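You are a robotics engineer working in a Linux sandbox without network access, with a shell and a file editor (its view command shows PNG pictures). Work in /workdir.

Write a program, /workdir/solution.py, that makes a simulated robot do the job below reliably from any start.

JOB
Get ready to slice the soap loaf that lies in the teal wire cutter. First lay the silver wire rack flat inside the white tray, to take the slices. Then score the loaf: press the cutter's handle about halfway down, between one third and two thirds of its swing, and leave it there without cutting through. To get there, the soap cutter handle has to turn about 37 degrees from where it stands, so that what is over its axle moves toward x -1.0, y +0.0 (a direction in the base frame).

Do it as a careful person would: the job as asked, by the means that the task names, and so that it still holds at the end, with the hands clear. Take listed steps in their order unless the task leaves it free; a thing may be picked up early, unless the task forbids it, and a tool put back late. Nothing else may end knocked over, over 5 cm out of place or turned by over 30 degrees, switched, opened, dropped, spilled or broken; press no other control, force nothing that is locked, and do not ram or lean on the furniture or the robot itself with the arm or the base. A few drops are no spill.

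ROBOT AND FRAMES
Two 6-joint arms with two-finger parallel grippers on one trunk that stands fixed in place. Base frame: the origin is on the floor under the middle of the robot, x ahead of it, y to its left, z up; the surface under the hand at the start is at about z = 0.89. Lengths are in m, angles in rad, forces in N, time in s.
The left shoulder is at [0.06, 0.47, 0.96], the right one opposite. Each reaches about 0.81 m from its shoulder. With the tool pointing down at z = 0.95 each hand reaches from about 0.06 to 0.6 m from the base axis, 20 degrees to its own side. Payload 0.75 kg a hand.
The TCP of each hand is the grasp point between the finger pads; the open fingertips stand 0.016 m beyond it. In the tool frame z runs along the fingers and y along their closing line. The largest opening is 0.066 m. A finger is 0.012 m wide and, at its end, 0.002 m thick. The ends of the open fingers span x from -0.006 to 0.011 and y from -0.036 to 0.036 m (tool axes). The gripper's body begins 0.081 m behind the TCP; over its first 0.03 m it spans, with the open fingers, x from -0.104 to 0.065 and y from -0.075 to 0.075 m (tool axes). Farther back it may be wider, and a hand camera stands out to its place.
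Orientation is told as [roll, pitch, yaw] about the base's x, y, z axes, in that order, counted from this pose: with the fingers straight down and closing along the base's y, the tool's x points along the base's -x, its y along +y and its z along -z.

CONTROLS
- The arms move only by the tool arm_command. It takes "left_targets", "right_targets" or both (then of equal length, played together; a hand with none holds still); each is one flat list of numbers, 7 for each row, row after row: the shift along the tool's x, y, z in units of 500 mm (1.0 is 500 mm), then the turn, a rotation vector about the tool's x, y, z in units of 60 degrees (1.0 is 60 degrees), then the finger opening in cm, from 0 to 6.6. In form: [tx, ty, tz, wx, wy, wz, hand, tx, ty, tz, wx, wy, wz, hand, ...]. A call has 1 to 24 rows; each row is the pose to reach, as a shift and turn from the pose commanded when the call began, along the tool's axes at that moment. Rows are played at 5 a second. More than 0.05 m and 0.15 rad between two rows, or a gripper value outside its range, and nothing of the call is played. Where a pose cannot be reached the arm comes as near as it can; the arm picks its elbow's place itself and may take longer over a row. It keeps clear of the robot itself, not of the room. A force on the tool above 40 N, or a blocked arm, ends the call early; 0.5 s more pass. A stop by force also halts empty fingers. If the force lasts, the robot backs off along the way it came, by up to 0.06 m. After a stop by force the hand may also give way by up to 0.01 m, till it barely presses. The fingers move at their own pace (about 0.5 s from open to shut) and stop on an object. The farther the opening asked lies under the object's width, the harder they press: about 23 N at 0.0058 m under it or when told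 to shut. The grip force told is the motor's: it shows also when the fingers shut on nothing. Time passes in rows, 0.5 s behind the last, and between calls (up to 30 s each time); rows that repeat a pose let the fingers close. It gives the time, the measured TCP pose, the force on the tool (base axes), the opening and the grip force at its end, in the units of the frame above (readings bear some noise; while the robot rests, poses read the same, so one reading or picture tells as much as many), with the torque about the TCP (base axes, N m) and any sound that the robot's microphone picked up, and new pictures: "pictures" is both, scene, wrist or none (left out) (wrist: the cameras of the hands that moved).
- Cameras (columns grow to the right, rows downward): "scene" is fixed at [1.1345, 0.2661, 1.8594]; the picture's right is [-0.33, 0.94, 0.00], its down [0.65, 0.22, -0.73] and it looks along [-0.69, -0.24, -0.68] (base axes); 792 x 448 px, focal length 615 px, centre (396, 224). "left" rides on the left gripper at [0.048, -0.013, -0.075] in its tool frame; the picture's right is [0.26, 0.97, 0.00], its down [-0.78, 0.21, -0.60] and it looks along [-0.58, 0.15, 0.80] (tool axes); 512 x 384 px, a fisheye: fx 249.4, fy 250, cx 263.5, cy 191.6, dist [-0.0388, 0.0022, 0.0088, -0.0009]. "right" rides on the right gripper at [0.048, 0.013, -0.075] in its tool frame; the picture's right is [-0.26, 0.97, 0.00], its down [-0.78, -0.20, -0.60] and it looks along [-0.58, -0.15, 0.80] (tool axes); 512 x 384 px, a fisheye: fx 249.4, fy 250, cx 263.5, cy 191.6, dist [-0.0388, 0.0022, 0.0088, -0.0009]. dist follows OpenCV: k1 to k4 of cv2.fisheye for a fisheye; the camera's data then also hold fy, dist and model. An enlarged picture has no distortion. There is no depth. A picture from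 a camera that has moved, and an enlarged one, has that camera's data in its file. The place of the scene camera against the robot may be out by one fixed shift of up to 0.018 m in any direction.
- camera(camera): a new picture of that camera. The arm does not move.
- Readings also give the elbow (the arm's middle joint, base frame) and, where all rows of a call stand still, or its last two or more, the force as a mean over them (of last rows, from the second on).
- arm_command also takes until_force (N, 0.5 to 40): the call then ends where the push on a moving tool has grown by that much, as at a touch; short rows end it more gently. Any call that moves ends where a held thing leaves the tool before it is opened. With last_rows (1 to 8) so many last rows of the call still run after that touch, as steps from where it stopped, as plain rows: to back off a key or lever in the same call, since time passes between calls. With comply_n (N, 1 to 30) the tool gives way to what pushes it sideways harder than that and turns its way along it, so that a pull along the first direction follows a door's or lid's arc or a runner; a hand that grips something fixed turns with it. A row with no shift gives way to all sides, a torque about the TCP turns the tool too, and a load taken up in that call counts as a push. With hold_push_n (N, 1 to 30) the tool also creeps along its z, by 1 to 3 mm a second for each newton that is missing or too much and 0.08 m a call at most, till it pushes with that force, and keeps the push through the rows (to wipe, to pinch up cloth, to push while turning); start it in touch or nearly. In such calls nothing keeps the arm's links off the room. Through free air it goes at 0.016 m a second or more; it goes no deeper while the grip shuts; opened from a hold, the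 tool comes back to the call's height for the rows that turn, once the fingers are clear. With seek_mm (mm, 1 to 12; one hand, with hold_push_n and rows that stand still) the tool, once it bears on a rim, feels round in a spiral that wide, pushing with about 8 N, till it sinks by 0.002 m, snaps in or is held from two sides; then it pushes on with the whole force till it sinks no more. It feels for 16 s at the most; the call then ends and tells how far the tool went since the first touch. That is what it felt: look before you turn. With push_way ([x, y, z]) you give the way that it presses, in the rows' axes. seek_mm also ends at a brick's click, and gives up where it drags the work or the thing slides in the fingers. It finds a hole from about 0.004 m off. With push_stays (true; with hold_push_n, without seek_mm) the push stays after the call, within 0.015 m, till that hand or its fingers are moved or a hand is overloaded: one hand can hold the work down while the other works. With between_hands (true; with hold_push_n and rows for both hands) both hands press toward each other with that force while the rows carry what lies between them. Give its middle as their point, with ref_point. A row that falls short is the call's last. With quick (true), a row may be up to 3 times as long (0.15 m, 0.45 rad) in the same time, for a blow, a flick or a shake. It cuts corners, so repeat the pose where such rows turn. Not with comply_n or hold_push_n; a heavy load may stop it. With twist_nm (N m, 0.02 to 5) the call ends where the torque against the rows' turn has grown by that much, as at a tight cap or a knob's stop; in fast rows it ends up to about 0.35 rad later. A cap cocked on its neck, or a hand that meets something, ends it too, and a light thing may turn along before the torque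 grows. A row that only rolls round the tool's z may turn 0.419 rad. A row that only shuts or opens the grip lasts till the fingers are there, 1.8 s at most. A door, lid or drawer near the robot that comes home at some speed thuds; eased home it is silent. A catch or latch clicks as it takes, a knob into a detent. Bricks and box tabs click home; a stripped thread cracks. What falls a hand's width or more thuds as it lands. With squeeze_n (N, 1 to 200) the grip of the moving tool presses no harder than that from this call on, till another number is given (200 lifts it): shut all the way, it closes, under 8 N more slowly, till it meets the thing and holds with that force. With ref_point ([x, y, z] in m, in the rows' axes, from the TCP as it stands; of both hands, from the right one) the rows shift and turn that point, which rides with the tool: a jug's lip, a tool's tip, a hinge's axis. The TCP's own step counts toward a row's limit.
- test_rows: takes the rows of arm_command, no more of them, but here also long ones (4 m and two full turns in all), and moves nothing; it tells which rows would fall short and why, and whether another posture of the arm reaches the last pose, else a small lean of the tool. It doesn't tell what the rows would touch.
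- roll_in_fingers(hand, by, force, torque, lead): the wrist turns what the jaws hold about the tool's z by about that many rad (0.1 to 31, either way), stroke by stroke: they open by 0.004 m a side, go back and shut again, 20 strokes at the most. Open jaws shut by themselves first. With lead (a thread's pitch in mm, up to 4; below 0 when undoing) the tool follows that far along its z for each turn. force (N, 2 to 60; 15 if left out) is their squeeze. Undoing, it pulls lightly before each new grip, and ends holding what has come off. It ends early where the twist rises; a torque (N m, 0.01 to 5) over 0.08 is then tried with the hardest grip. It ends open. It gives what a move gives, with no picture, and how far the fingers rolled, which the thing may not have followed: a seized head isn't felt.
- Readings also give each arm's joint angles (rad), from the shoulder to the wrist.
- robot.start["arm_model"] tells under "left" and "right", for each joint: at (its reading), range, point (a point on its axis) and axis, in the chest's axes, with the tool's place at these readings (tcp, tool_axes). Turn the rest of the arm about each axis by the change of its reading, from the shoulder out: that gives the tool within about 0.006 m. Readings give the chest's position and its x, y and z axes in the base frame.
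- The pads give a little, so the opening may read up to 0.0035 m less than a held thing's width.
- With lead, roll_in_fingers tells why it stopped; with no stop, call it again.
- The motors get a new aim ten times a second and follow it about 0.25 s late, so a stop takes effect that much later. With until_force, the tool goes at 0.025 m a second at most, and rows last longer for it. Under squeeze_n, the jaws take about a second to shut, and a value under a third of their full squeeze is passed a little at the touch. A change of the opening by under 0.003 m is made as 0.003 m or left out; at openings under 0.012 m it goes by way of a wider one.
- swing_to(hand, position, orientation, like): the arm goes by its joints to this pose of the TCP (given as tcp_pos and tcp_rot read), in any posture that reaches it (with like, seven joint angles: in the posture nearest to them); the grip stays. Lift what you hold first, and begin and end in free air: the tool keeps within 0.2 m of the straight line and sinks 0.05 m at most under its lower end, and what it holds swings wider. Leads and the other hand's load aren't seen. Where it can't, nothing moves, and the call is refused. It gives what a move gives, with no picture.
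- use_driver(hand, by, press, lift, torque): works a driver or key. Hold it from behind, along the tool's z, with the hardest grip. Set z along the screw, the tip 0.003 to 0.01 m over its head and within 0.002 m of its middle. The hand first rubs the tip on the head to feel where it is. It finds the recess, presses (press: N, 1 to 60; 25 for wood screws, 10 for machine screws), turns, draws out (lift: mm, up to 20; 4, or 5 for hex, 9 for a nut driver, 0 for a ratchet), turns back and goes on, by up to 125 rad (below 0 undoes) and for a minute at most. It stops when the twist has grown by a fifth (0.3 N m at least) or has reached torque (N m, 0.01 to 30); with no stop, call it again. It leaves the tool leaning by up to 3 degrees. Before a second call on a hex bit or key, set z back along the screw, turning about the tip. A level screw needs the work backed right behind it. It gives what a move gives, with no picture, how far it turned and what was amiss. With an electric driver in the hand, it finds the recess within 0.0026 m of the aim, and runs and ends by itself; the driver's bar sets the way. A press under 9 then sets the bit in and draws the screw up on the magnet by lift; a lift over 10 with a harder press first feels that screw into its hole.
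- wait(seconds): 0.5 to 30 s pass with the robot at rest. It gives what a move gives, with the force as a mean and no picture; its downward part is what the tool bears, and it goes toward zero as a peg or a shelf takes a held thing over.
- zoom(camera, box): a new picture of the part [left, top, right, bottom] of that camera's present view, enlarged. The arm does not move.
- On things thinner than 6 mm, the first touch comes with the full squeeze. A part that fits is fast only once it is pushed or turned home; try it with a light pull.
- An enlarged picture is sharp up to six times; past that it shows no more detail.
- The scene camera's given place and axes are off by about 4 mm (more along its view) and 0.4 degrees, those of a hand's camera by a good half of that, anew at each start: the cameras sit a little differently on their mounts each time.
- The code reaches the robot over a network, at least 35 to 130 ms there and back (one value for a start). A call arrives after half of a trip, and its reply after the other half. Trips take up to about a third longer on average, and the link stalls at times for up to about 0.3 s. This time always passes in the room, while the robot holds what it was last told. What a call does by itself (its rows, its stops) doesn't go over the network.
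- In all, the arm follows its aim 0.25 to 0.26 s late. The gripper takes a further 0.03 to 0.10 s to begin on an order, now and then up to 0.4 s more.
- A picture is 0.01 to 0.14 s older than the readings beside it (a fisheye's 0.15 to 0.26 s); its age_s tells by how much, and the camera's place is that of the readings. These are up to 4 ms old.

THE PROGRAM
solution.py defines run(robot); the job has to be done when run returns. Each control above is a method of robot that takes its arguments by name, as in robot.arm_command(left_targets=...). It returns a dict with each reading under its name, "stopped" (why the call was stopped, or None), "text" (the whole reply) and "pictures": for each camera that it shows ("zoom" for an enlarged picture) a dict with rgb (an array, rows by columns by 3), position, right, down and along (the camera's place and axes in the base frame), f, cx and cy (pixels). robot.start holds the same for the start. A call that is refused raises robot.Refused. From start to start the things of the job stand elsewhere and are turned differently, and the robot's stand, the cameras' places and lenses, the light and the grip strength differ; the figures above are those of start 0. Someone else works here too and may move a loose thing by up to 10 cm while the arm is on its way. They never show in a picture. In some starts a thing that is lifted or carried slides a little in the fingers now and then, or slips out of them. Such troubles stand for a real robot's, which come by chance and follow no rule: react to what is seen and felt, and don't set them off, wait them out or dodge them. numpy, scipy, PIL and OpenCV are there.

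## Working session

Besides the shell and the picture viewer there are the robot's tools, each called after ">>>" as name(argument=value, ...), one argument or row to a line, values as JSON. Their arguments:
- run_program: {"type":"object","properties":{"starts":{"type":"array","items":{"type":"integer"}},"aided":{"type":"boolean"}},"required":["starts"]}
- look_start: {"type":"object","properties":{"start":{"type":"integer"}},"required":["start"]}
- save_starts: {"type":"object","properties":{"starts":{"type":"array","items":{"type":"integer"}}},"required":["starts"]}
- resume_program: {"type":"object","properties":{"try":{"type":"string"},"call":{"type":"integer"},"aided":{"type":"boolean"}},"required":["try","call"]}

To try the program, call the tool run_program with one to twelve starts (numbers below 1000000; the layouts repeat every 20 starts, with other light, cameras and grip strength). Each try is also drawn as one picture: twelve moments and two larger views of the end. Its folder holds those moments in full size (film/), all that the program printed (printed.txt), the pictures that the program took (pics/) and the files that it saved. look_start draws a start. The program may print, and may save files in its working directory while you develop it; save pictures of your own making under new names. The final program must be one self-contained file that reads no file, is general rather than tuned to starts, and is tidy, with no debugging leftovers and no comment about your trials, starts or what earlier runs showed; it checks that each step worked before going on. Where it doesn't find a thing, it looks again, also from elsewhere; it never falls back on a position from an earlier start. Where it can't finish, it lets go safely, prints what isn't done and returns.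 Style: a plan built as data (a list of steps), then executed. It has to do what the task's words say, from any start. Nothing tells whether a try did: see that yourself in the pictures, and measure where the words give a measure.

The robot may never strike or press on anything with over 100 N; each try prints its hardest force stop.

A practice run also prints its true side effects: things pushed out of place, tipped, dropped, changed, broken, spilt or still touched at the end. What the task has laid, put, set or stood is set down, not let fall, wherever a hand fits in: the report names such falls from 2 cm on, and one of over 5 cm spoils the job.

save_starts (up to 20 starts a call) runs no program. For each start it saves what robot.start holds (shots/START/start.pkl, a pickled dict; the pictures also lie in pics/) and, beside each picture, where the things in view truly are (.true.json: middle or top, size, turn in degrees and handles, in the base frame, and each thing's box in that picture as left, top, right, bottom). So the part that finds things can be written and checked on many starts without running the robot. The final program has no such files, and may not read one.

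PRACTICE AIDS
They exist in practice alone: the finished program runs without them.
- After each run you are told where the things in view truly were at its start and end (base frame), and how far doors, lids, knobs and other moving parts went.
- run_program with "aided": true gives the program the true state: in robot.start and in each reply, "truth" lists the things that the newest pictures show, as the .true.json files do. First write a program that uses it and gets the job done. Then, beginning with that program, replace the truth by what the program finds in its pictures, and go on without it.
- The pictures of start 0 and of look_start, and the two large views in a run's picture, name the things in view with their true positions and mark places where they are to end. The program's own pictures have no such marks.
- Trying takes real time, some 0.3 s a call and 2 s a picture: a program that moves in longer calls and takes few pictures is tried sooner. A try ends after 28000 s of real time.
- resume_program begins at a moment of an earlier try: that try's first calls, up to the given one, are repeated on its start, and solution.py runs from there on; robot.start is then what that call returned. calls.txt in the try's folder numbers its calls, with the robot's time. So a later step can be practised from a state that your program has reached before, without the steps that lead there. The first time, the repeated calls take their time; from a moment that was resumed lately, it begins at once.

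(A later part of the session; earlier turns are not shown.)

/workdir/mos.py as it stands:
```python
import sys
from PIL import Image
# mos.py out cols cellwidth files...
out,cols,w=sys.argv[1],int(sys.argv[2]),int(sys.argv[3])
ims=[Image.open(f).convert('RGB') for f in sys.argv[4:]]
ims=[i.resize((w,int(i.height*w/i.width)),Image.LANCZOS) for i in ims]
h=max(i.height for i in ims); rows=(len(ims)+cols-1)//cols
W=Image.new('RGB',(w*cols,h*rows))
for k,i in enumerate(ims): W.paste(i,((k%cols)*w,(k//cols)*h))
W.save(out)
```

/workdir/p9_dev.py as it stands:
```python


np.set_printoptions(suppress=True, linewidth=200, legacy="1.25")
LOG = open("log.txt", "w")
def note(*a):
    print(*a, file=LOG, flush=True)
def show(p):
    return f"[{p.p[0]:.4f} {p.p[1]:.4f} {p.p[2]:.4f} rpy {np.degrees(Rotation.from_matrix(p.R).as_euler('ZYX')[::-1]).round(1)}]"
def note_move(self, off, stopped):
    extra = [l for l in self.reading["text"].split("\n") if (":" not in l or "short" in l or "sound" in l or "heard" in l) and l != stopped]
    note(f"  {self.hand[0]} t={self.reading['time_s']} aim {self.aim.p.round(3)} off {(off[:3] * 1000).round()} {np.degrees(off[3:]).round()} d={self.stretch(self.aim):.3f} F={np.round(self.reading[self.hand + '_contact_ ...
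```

```bash
cd /workdir && ls runs/008_start5 runs/008_start5/pics | tr '\n' ' ' | cut -c1-1500; echo; sed -n '66,82p' runs/008_start5/calls.txt | cut -c1-330
```

```text
runs/008_start5: calls.txt film film.png log.txt pics printed.txt solution.py  runs/008_start5/pics: 000_left.json 000_left.png 000_right.json 000_right.png 000_scene.json 000_scene.png 001_scene.json 001_scene.png 002_zoom.json 002_zoom.png 006_right.json 006_right.png 009_right.json 009_right.png 011_right.json 011_right.png 017_scene.json 017_scene.png 018_zoom.json 018_zoom.png 022_right.json 022_right.png 025_right.json 025_right.png 027_right.json 027_right.png 030_right.json 030_right.png 032_right.json 032_right.png 035_right.json 035_right.png 037_right.json 037_right.png 038_zoom.json 038_zoom.png 040_zoom.json 040_zoom.png 057_scene.json 057_scene.png 058_zoom.json 058_zoom.png 062_right.json 062_right.png 064_right.json 064_right.png 067_right.json 067_right.png 069_right.json 069_right.png 072_right.json 072_right.png 074_right.json 074_right.png 077_right.json 077_right.png 078_zoom.json 078_zoom.png 079_zoom.json 079_zoom.png 090_scene.json 090_scene.png 091_zoom.json 091_zoom.png 092_zoom.json 092_zoom.png 093_zoom.json 093_zoom.png 094_zoom.json 094_zoom.png 097_right.json 097_right.png 100_right.json 100_right.png 102_right.json 102_right.png 105_scene.json 105_scene.png 106_zoom.json 106_zoom.png 107_zoom.json 107_zoom.png 108_zoom.json 108_zoom.png 109_zoom.json 109_zoom.png 112_right.json 112_right.png 115_right.json 115_right.png 117_right.json 117_right.png 120_scene.json 120_scene.png 121_zoom.json 121_zoom.png 122_zoom.json 122_zoom.png 123_zoom.json 

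66 135.4 s arm_command
67 137.4 s arm_command
68 142.8 s arm_command
69 144.8 s arm_command
70 144.8 s camera
71 146.1 s zoom
72 149.9 s zoom
73 152.1 s zoom
74 154.2 s zoom
75 159.0 s arm_command
76 159.1 s camera
77 166.6 s arm_command
78 166.6 s camera
79 174.7 s arm_command
80 174.7 s camera
81 183.8 s arm_command
82 183.9 s camera
```

View /workdir/runs/008_start5/film.png

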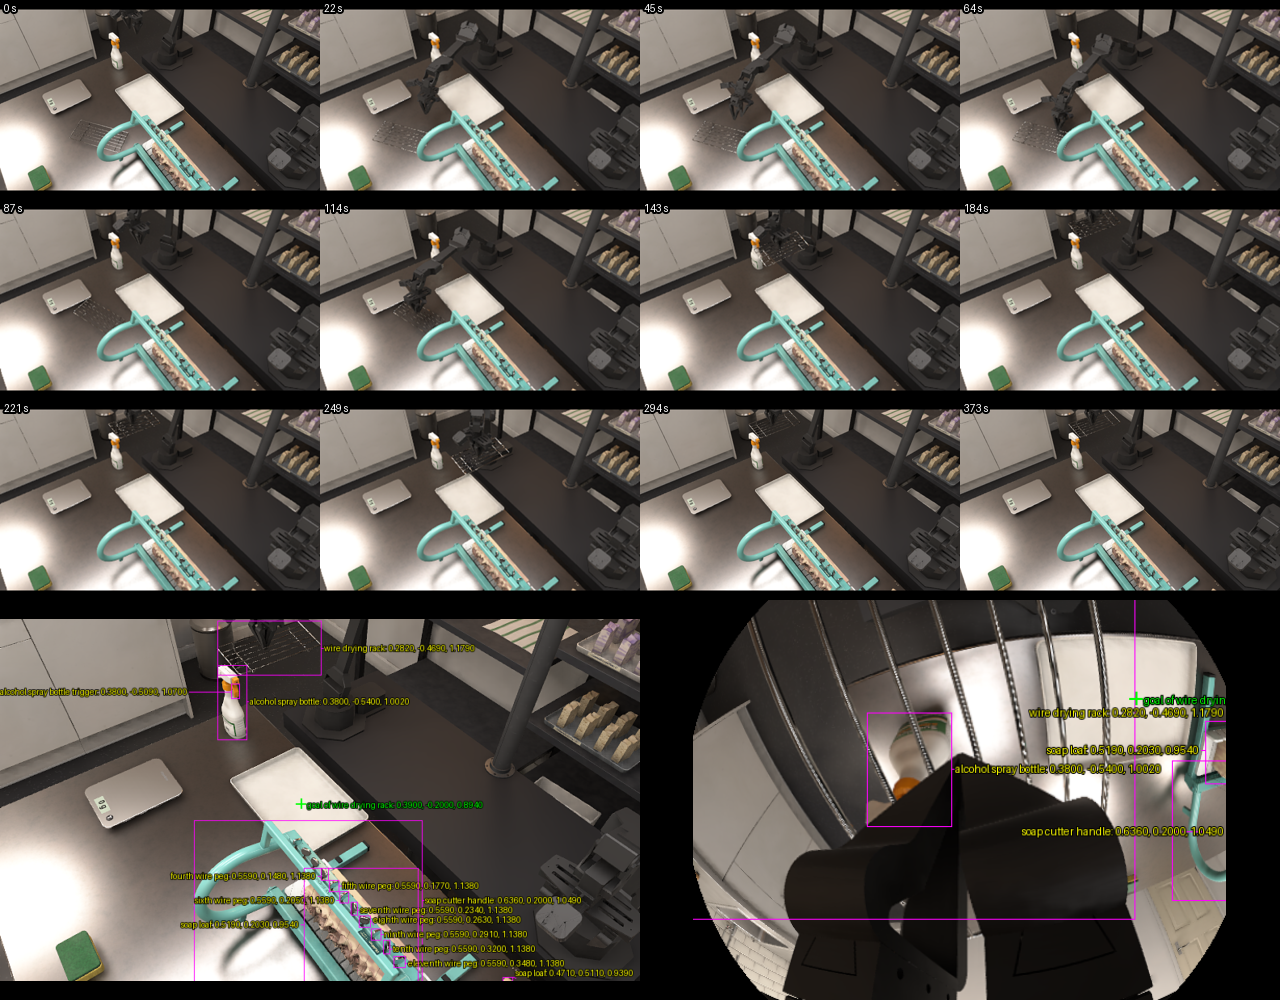

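```bash
cd /workdir && python mos.py /tmp/m.png 2 700 runs/008_start5/pics/074_right.png runs/008_start5/pics/077_right.png runs/008_start5/pics/097_right.png runs/008_start1/pics/026_right.png; sed -n '55,66p' runs/008_start5/calls.txt
```

```text
55 114.3 s arm_command
56 114.4 s camera
57 117.8 s arm_command
58 117.8 s camera
59 120.8 s arm_command
60 120.9 s camera
61 122.5 s zoom
62 122.8 s zoom
63 125.6 s arm_command
64 127.3 s arm_command
65 129.3 s arm_command
66 135.4 s arm_command
```

View /tmp/m.png

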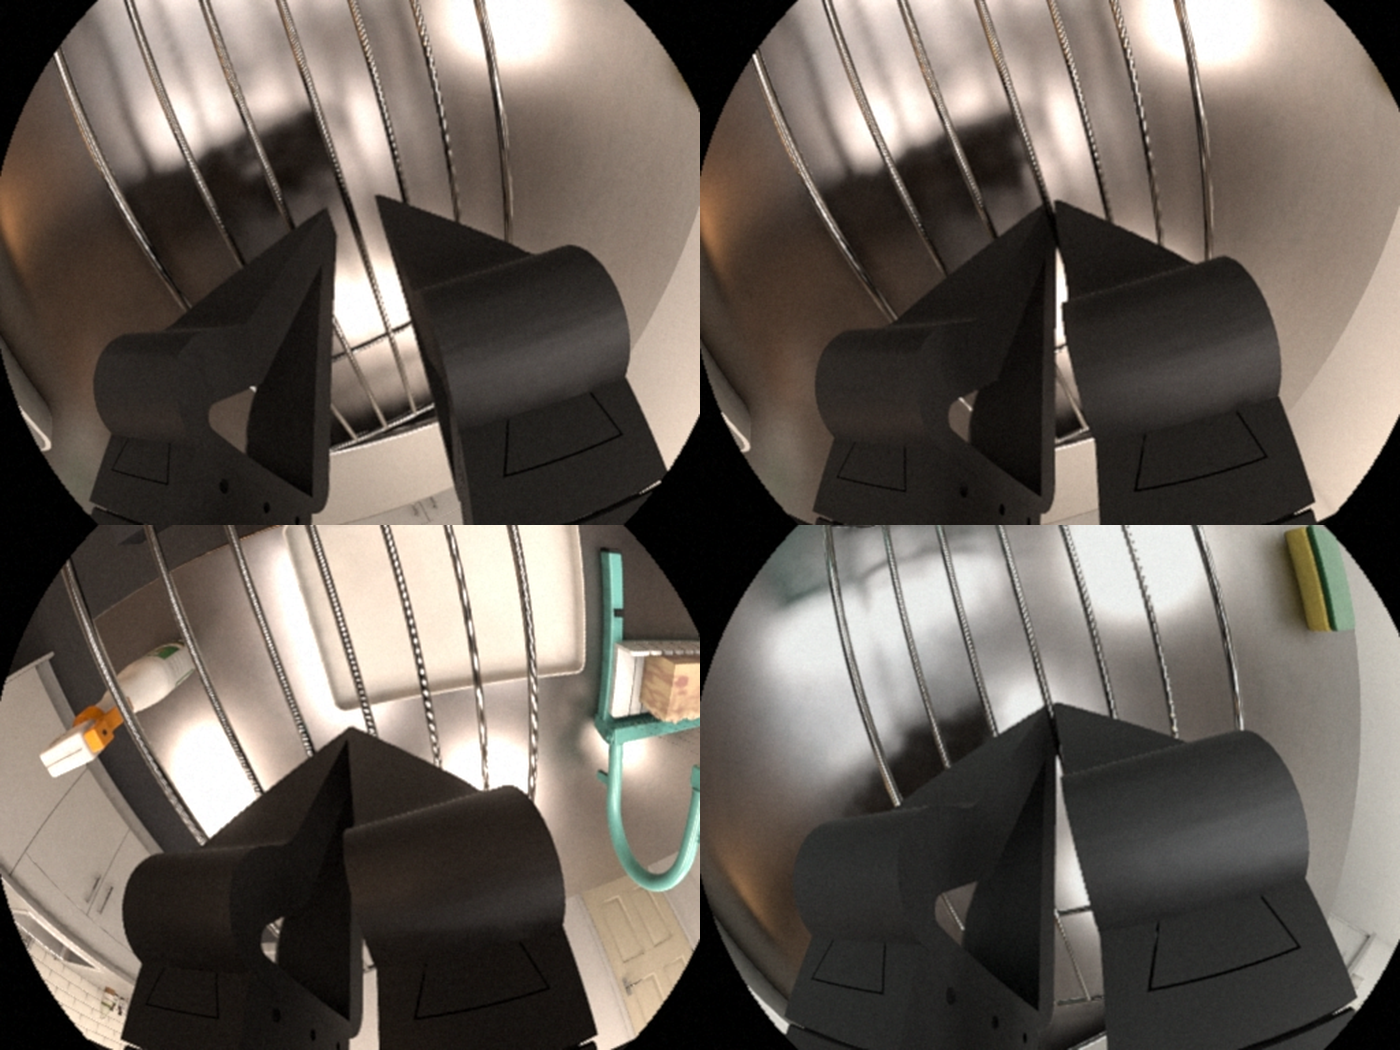

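```bash
cd /workdir && grep -n "" runs/008_start1/log.txt | sed -n '90,400p' | grep -E "pinched|slid|TROUBLE|height|miss|left the|plan" | cut -c1-150
```

```text
94:plan (True, -1, 0, -9, 24, 1, 0.046, 0.095) [0.3920 -0.3182 0.9201 rpy [ 0.   0.  90.3]]
98:plan (True, -1, 0, -12, 27, 1, 0.038, 0.079) [0.3920 -0.3182 0.9201 rpy [ 0.   0.  90.3]]
101:plan (True, -1, 0, -15, 24, 1, 0.04, 0.085) [0.3920 -0.3182 0.9201 rpy [ 0.   0.  90.3]]
105:   miss [-4.3 -4.3 17.4] lean [ 14.  24. -62.]
108:   miss [-1.7 -2.9  8.5] lean [ 14.  24. -62.]
111:   miss [ 2.  -1.2  0.3] lean [ 15.  24. -61.]
114:   miss [ 3.2 -1.8  1.7] lean [ 14.  24. -62.]
118:pinched 0.0021 29.7 [-0.0217 -0.0001 0.0019 rpy [156.   16.  179.6]] [-21.7  -0.1   1.9]
126:   slid [-7.3 -0.1 -2.3] [-19.8  -0.2  -5.5] 0.0018
127:TROUBLE the rack has tipped in the fingers
130:height -0.0017
139:plan (True, -1, 0, -12, 21, -1, 0.05, 0.053) [0.3902 -0.3220 0.9189 rpy [ 0.   0.  90.3]]
143:plan (True, -1, 0, -15, 24, -1, 0.042, 0.04) [0.3902 -0.3220 0.9189 rpy [ 0.   0.  90.3]]
146:plan (True, -1, 0, -15, 24, -1, 0.042, 0.04) [0.3902 -0.3220 0.9189 rpy [ 0.   0.  90.3]]
150:   miss [-6.1  9.7 19.5] lean [-14. -24. -61.]
153:   miss [1.  0.4 6.2] lean [-15. -24. -61.]
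156:   miss [ 0.8 -2.4 -2.6] lean [-14. -24. -62.]
159:   miss [ 1.8 -1.9 -2.4] lean [-14. -24. -62.]
162:   miss [-1.4  1.3  2.6] lean [-14. -23. -62.]
165:   miss [-0.9  1.8 -0. ] lean [-14. -24. -62.]
169:pinched 0.0021 28.8 [0.0826 0.0003 -0.0124 rpy [156.3  15.6   0.3]] [ 82.6   0.3 -12.4]
176:TROUBLE the hand's camera does not see the rack
179:height 0.0076
188:plan (True, -1, 0, -9, 15, 1, 0.061, 0.098) [0.3812 -0.3807 0.9199 rpy [ 0.   0.  90.3]]
192:plan (True, 1, 0, 18, 18, 1, 0.042, 0.066) [0.3812 -0.3807 0.9199 rpy [ 0.   0.  90.3]]
195:plan (True, 1, 0, 12, 18, 1, 0.053, 0.06) [0.3812 -0.3807 0.9199 rpy [ 0.   0.  90.3]]
199:   miss [-8.9 -5.9 20. ] lean [ 13.  19. -67.]
202:   miss [-4.7 -0.8  1.5] lean [ 12.  19. -67.]
205:   miss [ 1.8 -0.5 -0.6] lean [ 14.  19. -66.]
209:pinched 0.0018 28.6 [-0.0040 -0.0001 0.0061 rpy [-160.9  -13.9   -0.1]] [-4.  -0.1  6.1]
217:   slid [8.8 0.  2.3] [-16.1   0.2  -4. ] 0.0018
218:TROUBLE the rack has tipped in the fingers
221:height -0.0011
230:plan (True, -1, 0, -15, 15, 1, 0.051, 0.108) [0.3852 -0.3500 0.9177 rpy [ 0.   0.  90.3]]
234:plan (True, -1, 0, -18, 21, 1, 0.04, 0.059) [0.3852 -0.3500 0.9177 rpy [ 0.   0.  90.3]]
237:plan (True, -1, 0, -18, 21, 1, 0.04, 0.057) [0.3852 -0.3500 0.9177 rpy [ 0.   0.  90.3]]
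241:   miss [-2.4 -5.  16.8] lean [ 18.  21. -62.]
244:   miss [ 0.2 -2.4  7.3] lean [ 18.  21. -61.]
247:   miss [ 0.1 -0.8 -0.2] lean [ 18.  21. -61.]
250:   miss [ 2.7 -1.6  1.8] lean [ 18.  22. -61.]
254:pinched 0.0021 28.8 [0.0103 -0.0003 0.0115 rpy [157.8  20.  179.1]] [10.3 -0.3 11.5]
262:   slid [-21.5  -0.1  -6.7] [-18.    1.6  -5.4] 0.0018
263:TROUBLE the rack has tipped in the fingers
266:height 0.0011
275:plan (True, -1, 0, -21, 18, -1, 0.046, 0.067) [0.3917 -0.3043 0.9172 rpy [ 0.   0.  90.3]]
279:plan (True, -1, 0, -18, 21, -1, 0.045, 0.062) [0.3917 -0.3043 0.9172 rpy [ 0.   0.  90.3]]
282:plan (True, -1, 0, -21, 18, -1, 0.046, 0.068) [0.3917 -0.3043 0.9172 rpy [ 0.   0.  90.3]]
286:   miss [ 0.2  8.2 21. ] lean [-20. -18. -63.]
289:   miss [-7.4 -0.4  3.2] lean [-20. -18. -62.]
292:   miss [ 1.9 -2.5 -2.2] lean [-20. -18. -63.]
295:   miss [ 2.  -0.8 -0.8] lean [-20. -18. -63.]
298:   miss [-3.6  0.8  1.9] lean [-20. -17. -63.]
302:pinched 0.0018 29.4 [-0.0282 -0.0006 0.0227 rpy [-162.3  -21.8 -179.6]] [-28.2  -0.6  22.7]
309:TROUBLE the hand's camera does not see the rack
312:height 0.0046
321:plan (True, -1, 0, -18, 24, 1, 0.037, 0.11) [0.4025 -0.2676 0.9131 rpy [ 0.   0.  90.3]]
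325:plan (True, -1, 0, -15, 21, 1, 0.045, 0.136) [0.4025 -0.2676 0.9131 rpy [ 0.   0.  90.3]]
328:plan (True, -1, 0, -18, 18, 1, 0.042, 0.142) [0.4025 -0.2676 0.9131 rpy [ 0.   0.  90.3]]
332:   miss [-7.3 -7.7 22.7] lean [ 19.  19. -63.]
335:   miss [ 0.9 -2.2  4.5] lean [ 19.  19. -63.]
338:   miss [ 3.  -1.5 -1.6] lean [ 19.  19. -62.]
341:   miss [ 1.8 -0.   3.5] lean [ 19.  19. -62.]
344:   miss [ 0.2 -1.8 -0.4] lean [ 19.  20. -62.]
348:pinched 0.0018 29.1 [-0.0179 0.0001 -0.0002 rpy [160.4  20.3 179.2]] [-17.9   0.1  -0.2]
356:   slid [-12.   -0.1  -4.3] [-15.5   0.3  -5.2] 0.0018
357:TROUBLE the rack has tipped in the fingers
360:height 0.0382
362:height 0.0353
```

```bash
cd /workdir && grep -n "" runs/008_start0/log.txt | sed -n '28,62p' | cut -c1-170; echo ...; grep -n "" runs/008_start0/log.txt | sed -n '/== move_rack/,$p' | tail -75 | cut -c1-170
```

```text
28:plan (True, -1, 0, -15, 30, 1, 0.03, 0.155) [0.4070 -0.2444 0.9145 rpy [ 0.   0.  90.4]]
29:  r t=48.3 aim [ 0.703 -0.302  0.998] off [ 2.  1. -8.] [-1.  1. -0.] d=0.579 F=[14.  4.  6.] w=0.066 
30:rack [0.7276 -0.2888 0.9184 rpy [  4.1   0.5 -97.2]] (90.1, 93, 13.8)
31:plan (True, -1, 0, -12, 30, 1, 0.033, 0.15) [0.4070 -0.2444 0.9145 rpy [ 0.   0.  90.4]]
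32:== enter_rack
33:  r t=51.6 aim [ 0.702 -0.3    0.956] off [  1.  -1. -11.] [-0.  1. -0.] d=0.569 F=[18.  5.  4.] w=0.0136 
34:rack [0.7239 -0.2860 0.9190 rpy [  4.3  -0.3 -97.1]] (42.9, 44, 4.9)
35:   miss [ 2.8  3.4 -2.6] lean [ 11.  29. -59.]
36:  r t=54.5 aim [ 0.704 -0.298  0.961] off [-1. -2. -9.] [-0.  1. -0.] d=0.572 F=[-25.  -8.  -6.] w=0.0136 
37:rack [0.7243 -0.2864 0.9188 rpy [  4.3  -0.2 -97.1]] (44.2, 45, 4.9)
38:   miss [-0.2  0.6  6.7] lean [ 11.  29. -59.]
39:  r t=57.4 aim [ 0.708 -0.297  0.955] off [-2. -1. -3.] [-0.  0. -0.] d=0.575 F=[-32.  -8.  -5.] w=0.0136 
40:rack [0.7245 -0.2892 0.9177 rpy [  4.6   0.2 -96.8]] (42.6, 44, 3.6)
41:   miss [-3.9 -2.9  5.5] lean [ 10.  29. -59.]
42:  r t=60.5 aim [ 0.709 -0.3    0.949] off [0. 0. 3.] [-0. -0. -0.] d=0.573 F=[0. 0. 5.] w=0.0136 
43:rack [0.7242 -0.2900 0.9177 rpy [  4.6   0.5 -96.8]] (42.6, 44, 3.5)
44:   miss [-4.  -5.1  3.5] lean [ 10.  30. -58.]
45:  r t=63.6 aim [ 0.707 -0.303  0.942] off [ 1.  1. -7.] [-0.  1. -0.] d=0.569 F=[15.  5.  5.] w=0.0136 
46:rack [0.7233 -0.2867 0.9183 rpy [  4.3  -0.2 -97. ]] (40.6, 42, 4.9)
47:   miss [ 5.   4.6 -9. ] lean [ 11.  29. -58.]
48:  r t=66.8 aim [ 0.705 -0.299  0.953] off [ -1.  -2. -17.] [-1.  2. -0.] d=0.571 F=[-18.  -6.  -6.] w=0.0136 
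49:rack [0.7208 -0.2868 0.9185 rpy [  4.3  -0.1 -97.2]] (40.0, 41, 4.9)
50:   miss [ 4.3  5.1 -7.9] lean [ 10.  28. -59.]
51:  r t=70.0 aim [ 0.705 -0.297  0.963] off [ -1.  -2. -16.] [-1.  2. -0.] d=0.575 F=[-19.  -6.  -7.] w=0.0136 
52:rack [0.7218 -0.2871 0.9188 rpy [  4.2  -0.  -97.2]] (43.1, 44, 4.9)
53:   miss [-0.5  0.6  0.9] lean [ 10.  29. -59.]
54:  r t=73.8 aim [ 0.72  -0.294  0.944] off [-1. -1. -3.] [-0.  0.  0.] d=0.583 F=[-33. -10.  -4.] w=0.0136 
55:rack [0.7219 -0.2868 0.9171 rpy [  4.6  -0.5 -97.4]] (40.1, 42, 4.5)
56:   miss [-3.8 -8.6 11.4] lean [ 11.  29. -58.]
57:  r t=77.2 aim [ 0.719 -0.295  0.929] off [3. 2. 9.] [ 0. -1. -0.] d=0.579 F=[14.  4. 11.] w=0.0133 
58:rack [0.7248 -0.2859 0.9172 rpy [  4.5  -0.6 -97.4]] (37.5, 39, 5.7)
59:   miss [-3.4 -7.7  8.3] lean [ 12.  31. -57.]
60:  r t=80.3 aim [ 0.718 -0.296  0.917] off [ 4.  3. 20.] [ 0. -2. -0.] d=0.575 F=[22.  7. 18.] w=0.0126 
61:rack [0.7239 -0.2972 0.9158 rpy [  5.6   0.3 -97.1]] (41.1, 46, 4.6)
62:   miss [-14.8  -7.9   7.1] lean [ 11.  31. -57.]
...
205:  r t=279.7 aim [ 0.665 -0.309  0.954] off [ 2.  1. 12.] [ 0. -1. -0.] d=0.577 F=[6. 2. 8.] w=0.0139 
206:rack [0.6776 -0.3010 0.9157 rpy [   3.9    0.9 -107.5]] (49.7, 50, 6.0)
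207:   miss [-9.1 -8.1 17.7] lean [ 12.  16. -70.]
208:  r t=283.3 aim [ 0.662 -0.313  0.933] off [ 1.  3. -3.] [ 0.  1. -0.] d=0.568 F=[21.  6.  5.] w=0.0139 
209:rack [0.6747 -0.3013 0.9158 rpy [   3.5    1.1 -107.5]] (41.4, 42, 5.0)
210:   miss [  0.5   5.  -10.7] lean [ 11.  15. -71.]
211:  r t=286.5 aim [ 0.663 -0.316  0.945] off [-1.  2. -6.] [-0.  1. -0.] d=0.571 F=[-19.  -4.  -7.] w=0.0139 
212:rack [0.6747 -0.3014 0.9159 rpy [   3.5    1.  -107.5]] (42.5, 43, 5.0)
213:   miss [ 2.3  2.4 -2.9] lean [ 11.  14. -72.]
214:  r t=289.4 aim [ 0.665 -0.314  0.949] off [-1.  2. -1.] [ 0.  1. -0.] d=0.574 F=[-24.  -6.  -7.] w=0.0139 
215:rack [0.6754 -0.3016 0.9160 rpy [   3.4    1.  -107.5]] (41.8, 42, 4.0)
216:   miss [-0.4 -1.3  5.1] lean [ 11.  15. -71.]
217:  r t=293.3 aim [ 0.673 -0.312  0.926] off [-1.  1.  7.] [ 0.  0. -0.] d=0.576 F=[-23.  -7.  -2.] w=0.0139 
218:rack [0.6746 -0.3015 0.9153 rpy [   3.4    0.9 -107.6]] (38.7, 39, 4.9)
219:   miss [-1.3 -4.2  8.2] lean [ 12.  15. -71.]
220:  r t=296.6 aim [ 0.672 -0.311  0.917] off [2. 1. 9.] [ 0. -0. -0.] d=0.573 F=[10.  2.  6.] w=0.0139 
221:rack [0.6754 -0.3018 0.9154 rpy [   3.6    0.9 -107.4]] (38.7, 39, 5.9)
222:   miss [-1.6 -2.7  0.9] lean [ 12.  16. -70.]
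223:== pinch_rack
224:  r t=299.8 aim [ 0.672 -0.311  0.917] off [3. 1. 8.] [ 0. -0. -0.] d=0.573 F=[19.  4. 10.] w=0.002 
225:rack [0.6741 -0.3164 0.9151 rpy [   3.7    1.1 -107.6]] (21.9, 22, 1.0)
226:pinched 0.002 22.7 [-0.0116 -0.0002 0.0066 rpy [164.4  12.2 179.9]] [-11.6  -0.2   6.6]
227:== match_frames
228:tray now [0.4063 -0.2448 0.9110 rpy [-0.  -0.  90.4]] ([9.7, 5.1, 13.4, 15.0], 0.94)
229:offset [-0.0134 -0.0101  0.0046] [0.6875 -0.3063 0.9105 rpy [   0.   -0. -109.]] (82.7, 118, 13.7)
230:== move_rack
231:  r t=304.7 aim [ 0.674 -0.306  0.954] off [-0. -0.  4.] [0. 0. 0.] d=0.585 F=[-32.  -9.  -8.] w=0.0017 
232:rack [0.6696 -0.3262 0.9475 rpy [  15.2    1.6 -107.9]] (22.9, 24, 2.0)
233:   slid [-13.8  -0.3  -2.4] [-11.7   0.4  -2.2] 0.0017
234:  r t=309.0 aim [ 0.598 -0.231  0.959] off [  0.  -1. -18.] [-1.  2. -0.] d=0.582 F=[ 7.  2. -5.] w=0.0017 
235:  r t=310.4 aim [ 0.598 -0.231  0.981] off [ 0. -0. -2.] [-0.  1.  0.] d=0.590 F=[-25. -10. -11.] w=0.0017 
236:rack [0.5991 -0.2562 0.9683 rpy [  3.6   0.8 -89.1]] (23.5, 26, 1.6)
237:   slid [-5.1  0.4 -0.8] [-0.5  0.1 -0.5] 0.0017
238:  r t=314.2 aim [ 0.523 -0.225  0.966] off [  2.   1. -11.] [-1.  1.  0.] d=0.523 F=[24. 10.  2.] w=0.0017 
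239:  r t=315.4 aim [ 0.523 -0.225  0.974] off [ -1.   0. -17.] [-1.  2.  0.] d=0.526 F=[ -1.  -1. -11.] w=0.0017 
240:  r t=316.5 aim [ 0.523 -0.225  0.98 ] off [ -0.   0. -17.] [-1.  2.  0.] d=0.529 F=[ -0.  -0. -10.] w=0.0017 
241:rack [0.5229 -0.2515 0.9531 rpy [  3.   -0.  -89.2]] (24.4, 27, 1.7)
242:   slid [-0.8  0.1 -0.8] [-1.2 -0.4 -0.4] 0.0017
243:  r t=320.4 aim [ 0.448 -0.225  0.98 ] off [ 3.  0. -8.] [-1.  1.  0.] d=0.471 F=[20.  9.  1.] w=0.0017 
244:rack [0.4512 -0.2315 0.9620 rpy [  2.7   0.4 -89.5]] (23.2, 24, 0.3)
245:   slid [18.6  0.   3.9] [ 0.1 -0.1  0. ] 0.0017
246:  r t=324.1 aim [ 0.393 -0.244  0.97 ] off [ 3.  0. -4.] [-1.  1.  0.] d=0.415 F=[17.  8.  2.] w=0.0017 
247:rack [0.3955 -0.2693 0.9563 rpy [  3.4   0.7 -89.6]] (24.0, 27, 1.0)
248:   slid [-18.   -0.1  -3.8] [-0.4  0.2  0.1] 0.0017
249:tray now [0.4063 -0.2449 0.9110 rpy [-0.  -0.  90.4]] ([9.6, 5.4, 13.4, 10.3], 0.76)
250:  r t=328.3 aim [ 0.393 -0.244  0.935] off [ 2.  1. 11.] [ 0. -1. -0.] d=0.399 F=[1. 2. 7.] w=0.0017 
251:  r t=330.5 aim [ 0.393 -0.244  0.898] off [ 3.  2. 28.] [ 1. -1. -0.] d=0.385 F=[ 0.  0. -1.] w=0.0017 stopped in row 8 (right hand): the force on the tool changed b
252:height -0.0032
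253:  r t=332.0 aim [ 0.396 -0.242  0.926] off [-3. -2. -1.] [-1.  1.  0.] d=0.395 F=[-7. -4. -3.] w=0.0136 
254:  r t=333.8 aim [ 0.387 -0.256  0.983] off [ -4.  -0. -11.] [-1.  2.  0.] d=0.409 F=[ -1.   1. -10.] w=0.0136 
255:  r t=339.1 aim [ 0.312 -0.444  1.189] off [7. 3. 1.] [-0.  1.  0.] d=0.499 F=[14.  2. 12.] w=0.0136 
256:  r t=340.1 aim [ 0.3   -0.471  1.193] off [7. 2. 1.] [-0.  1.  0.] d=0.496 F=[14.  1. 12.] w=0.0136 
257:cutter [0.6054 0.1477 0.9229 rpy [-0.  -0.   0.4]] 75.8 (0.52, 0.76)
258:tray [0.4050 -0.2464 0.9110 rpy [ 0.   0.  90.4]] [0.4070 -0.2442 0.9110 rpy [ 0.  -0.  90.4]] ([9.7, 5.0, 13.5, 15.0], 0.89)
259:rack in scene [0.4090 -0.2420 0.9146 rpy [  1.3   1.6 -92.6]] (108.4, 118, 15.5) beyond rim -0.035
260:cutter [0.6053 0.1475 0.9231 rpy [-0.  -0.   0.4]] 75.9 (0.51, 0.74)
261:== reach_handle
262:  l t=348.0 aim [0.536 0.254 1.241] off [-2. -0. -2.] [0. 0. 0.] d=0.537 F=[-15.   5. -12.] w=0.066 
263:bar [0.6032 0.2128 1.1693] (0.57, 0.9) miss [ 5.9 -6.3 56.4]
264:  l t=350.5 aim [0.572 0.236 1.201] off [-1.  2. -2.] [0. 0. 0.] d=0.538 F=[-15.   7. -10.] w=0.066 
265:bar [0.5982 0.199  1.1716] (0.71, 0.91) miss [-17.4  -2.6   0.4]
266:  l t=353.2 aim [0.601 0.199 1.175] off [-1.  3. -3.] [ 1.  0. -0.] d=0.553 F=[-17.  10. -10.] w=0.05 
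267:== grip_handle
268:bar [0.6017 0.1912 1.1731] (0.49, 0.89) miss [-6.3  3.8  4.3]
269:  l t=354.9 aim [0.604 0.199 1.177] off [-1. -0. -2.] [ 0.  0. -0.] d=0.556 F=[-20.   8. -13.] w=0.05 
270:  l t=356.5 aim [0.604 0.199 1.177] off [-0.  0. -4.] [ 2.  0. -1.] d=0.556 F=[-21.   9.  -7.] w=0.017 
271:== press_handle
272:angle 75.9 0.017
273:  l t=361.5 aim [0.443 0.198 1.121] off [11.  2.  9.] [ 1. -2. -0.] d=0.414 F=[ 27. -10.  16.] w=0.0136 
274:angle 40.1 0.0136
275:  l t=362.8 aim [0.453 0.2   1.134] off [ 0.  1. -4.] [ 1. -0. -1.] d=0.428 F=[-4.  3. -2.] w=0.0133 
276:  l t=364.4 aim [0.453 0.2   1.134] off [ 0.  1. -4.] [1. 0. 0.] d=0.428 F=[-2.  3. -2.] w=0.0558 
277:  l t=366.9 aim [0.391 0.238 1.198] off [  4.  -3. -13.] [1. 1. 0.] d=0.429 F=[ 3.  0. -8.] w=0.0558 
278:  l t=370.7 aim [0.3   0.47  1.193] off [-2. -0. -0.] [-0. -0. -0.] d=0.496 F=[ -7.  -1. -10.] w=0.0558 
279:cutter [0.6090 0.1475 0.9235 rpy [ 0.  -0.   0.4]] 37.3 (0.5, 0.82)
```

```bash
cd /workdir && cat p1_vision.py p2_arm.py p9_dev.py > solution.py && cat >> solution.py <<'EOF'

def run(robot):
    note(robot.start["text"][:1500])
    robot.camera(camera="right")
    robot.zoom(camera="scene", box=[130, 230, 350, 390])
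    r = robot.wait(seconds=1)
    note(r["right_grip_width"], r["right_finger_force"], r["right_tcp_pos"])
EOF
```

```text
(no output)
```

>>> resume_program(
  try="runs/008_start5",
  call=63,
)

```text
start 5: the program ran to its end; ended at 127 s after 3 calls; force stops 0; side effects: none; picture: runs/009_start5/film.png
truly, at the start (base frame, m): wire drying rack middle [0.706, -0.147, 0.901], turned -53.0 degrees; white drying tray top [0.39, -0.2, 0.894], turned 90.0 degrees; soap cutter handle middle [0.636, 0.2, 1.049], turned to 74.0 degrees (shut 0.0, open 74.0); alcohol spray bottle trigger middle [0.38, -0.509, 1.07], turned to -0.0 degrees (shut 0.0, open 20.0); alcohol spray bottle middle [0.38, -0.54, 1.002], turned -90.0 degrees; soap loaf middle [0.471, 0.511, 0.939], turned -166.0 degrees; eleventh wire peg middle [0.559, 0.348, 1.138], turned to -0.0 degrees (shut 0.0, open 360.0); soap loaf middle [0.442, 0.604, 0.939], turned -166.0 degrees; tenth wire peg middle [0.559, 0.32, 1.138], turned to -0.0 degrees (shut 0.0, open 360.0); ninth wire peg middle [0.559, 0.291, 1.138], turned to 0.0 degrees (shut 0.0, open 360.0); eighth wire peg middle [0.559, 0.263, 1.138], turned to -0.0 degrees (shut 0.0, open 360.0); seventh wire peg middle [0.559, 0.234, 1.138], turned to -0.0 degrees (shut 0.0, open 360.0); sixth wire peg middle [0.559, 0.205, 1.138], turned to 0.0 degrees (shut 0.0, open 360.0); drying tray middle [0.39, -0.2, 0.901], turned 90.0 degrees; fifth wire peg middle [0.559, 0.177, 1.138], turned to 0.0 degrees (shut 0.0, open 360.0); soap loaf middle [0.519, 0.203, 0.954], turned 90.0 degrees
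truly, at the end (base frame, m): wire drying rack middle [0.656, -0.253, 0.901], turned -70.0 degrees; white drying tray top [0.39, -0.2, 0.894], turned 90.0 degrees; soap cutter handle middle [0.636, 0.2, 1.049], turned to 74.0 degrees (shut 0.0, open 74.0); kitchen scale tare button middle [0.816, -0.425, 0.909], slid to -0.0 (shut 0.0, open 0.002); kitchen scale middle [0.73, -0.48, 0.899], turned 90.0 degrees; drying tray middle [0.39, -0.2, 0.901], turned 90.0 degrees; soap loaf middle [0.471, 0.511, 0.939], turned -166.0 degrees; eleventh wire peg middle [0.559, 0.348, 1.138], turned to -0.0 degrees (shut 0.0, open 360.0); soap loaf middle [0.442, 0.604, 0.939], turned -166.0 degrees; tenth wire peg middle [0.559, 0.32, 1.138], turned to -0.0 degrees (shut 0.0, open 360.0); ninth wire peg middle [0.559, 0.291, 1.138], turned to 0.0 degrees (shut 0.0, open 360.0); eighth wire peg middle [0.559, 0.263, 1.138], turned to -0.0 degrees (shut 0.0, open 360.0); seventh wire peg middle [0.559, 0.234, 1.138], turned to -0.0 degrees (shut 0.0, open 360.0); sixth wire peg middle [0.559, 0.205, 1.138], turned to 0.0 degrees (shut 0.0, open 360.0); alcohol spray bottle trigger middle [0.38, -0.509, 1.07], turned to -0.0 degrees (shut 0.0, open 20.0); sponge middle [1.0, -0.1, 0.906]
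truly, parts that move: soap cutter handle turns from 0 (shut) to 74 (open) degrees: 74 at the start, 74 to 74 on the way, 74 at the end; alcohol spray bottle trigger turns from 0 (shut) to 20 (open) degrees: -0 at the start, -0 to -0 on the way, -0 at the end; eleventh wire peg turns from 0 (shut) to 360 (open) degrees: -0 at the start, -0 to -0 on the way, -0 at the end; tenth wire peg turns from 0 (shut) to 360 (open) degrees: -0 at the start, -0 to -0 on the way, -0 at the end; ninth wire peg turns from 0 (shut) to 360 (open) degrees: 0 at the start, 0 to 0 on the way, 0 at the end; eighth wire peg turns from 0 (shut) to 360 (open) degrees: -0 at the start, -0 to -0 on the way, -0 at the end; seventh wire peg turns from 0 (shut) to 360 (open) degrees: -0 at the start, -0 to -0 on the way, -0 at the end; sixth wire peg turns from 0 (shut) to 360 (open) degrees: 0 at the start, 0 to 0 on the way, 0 at the end
```

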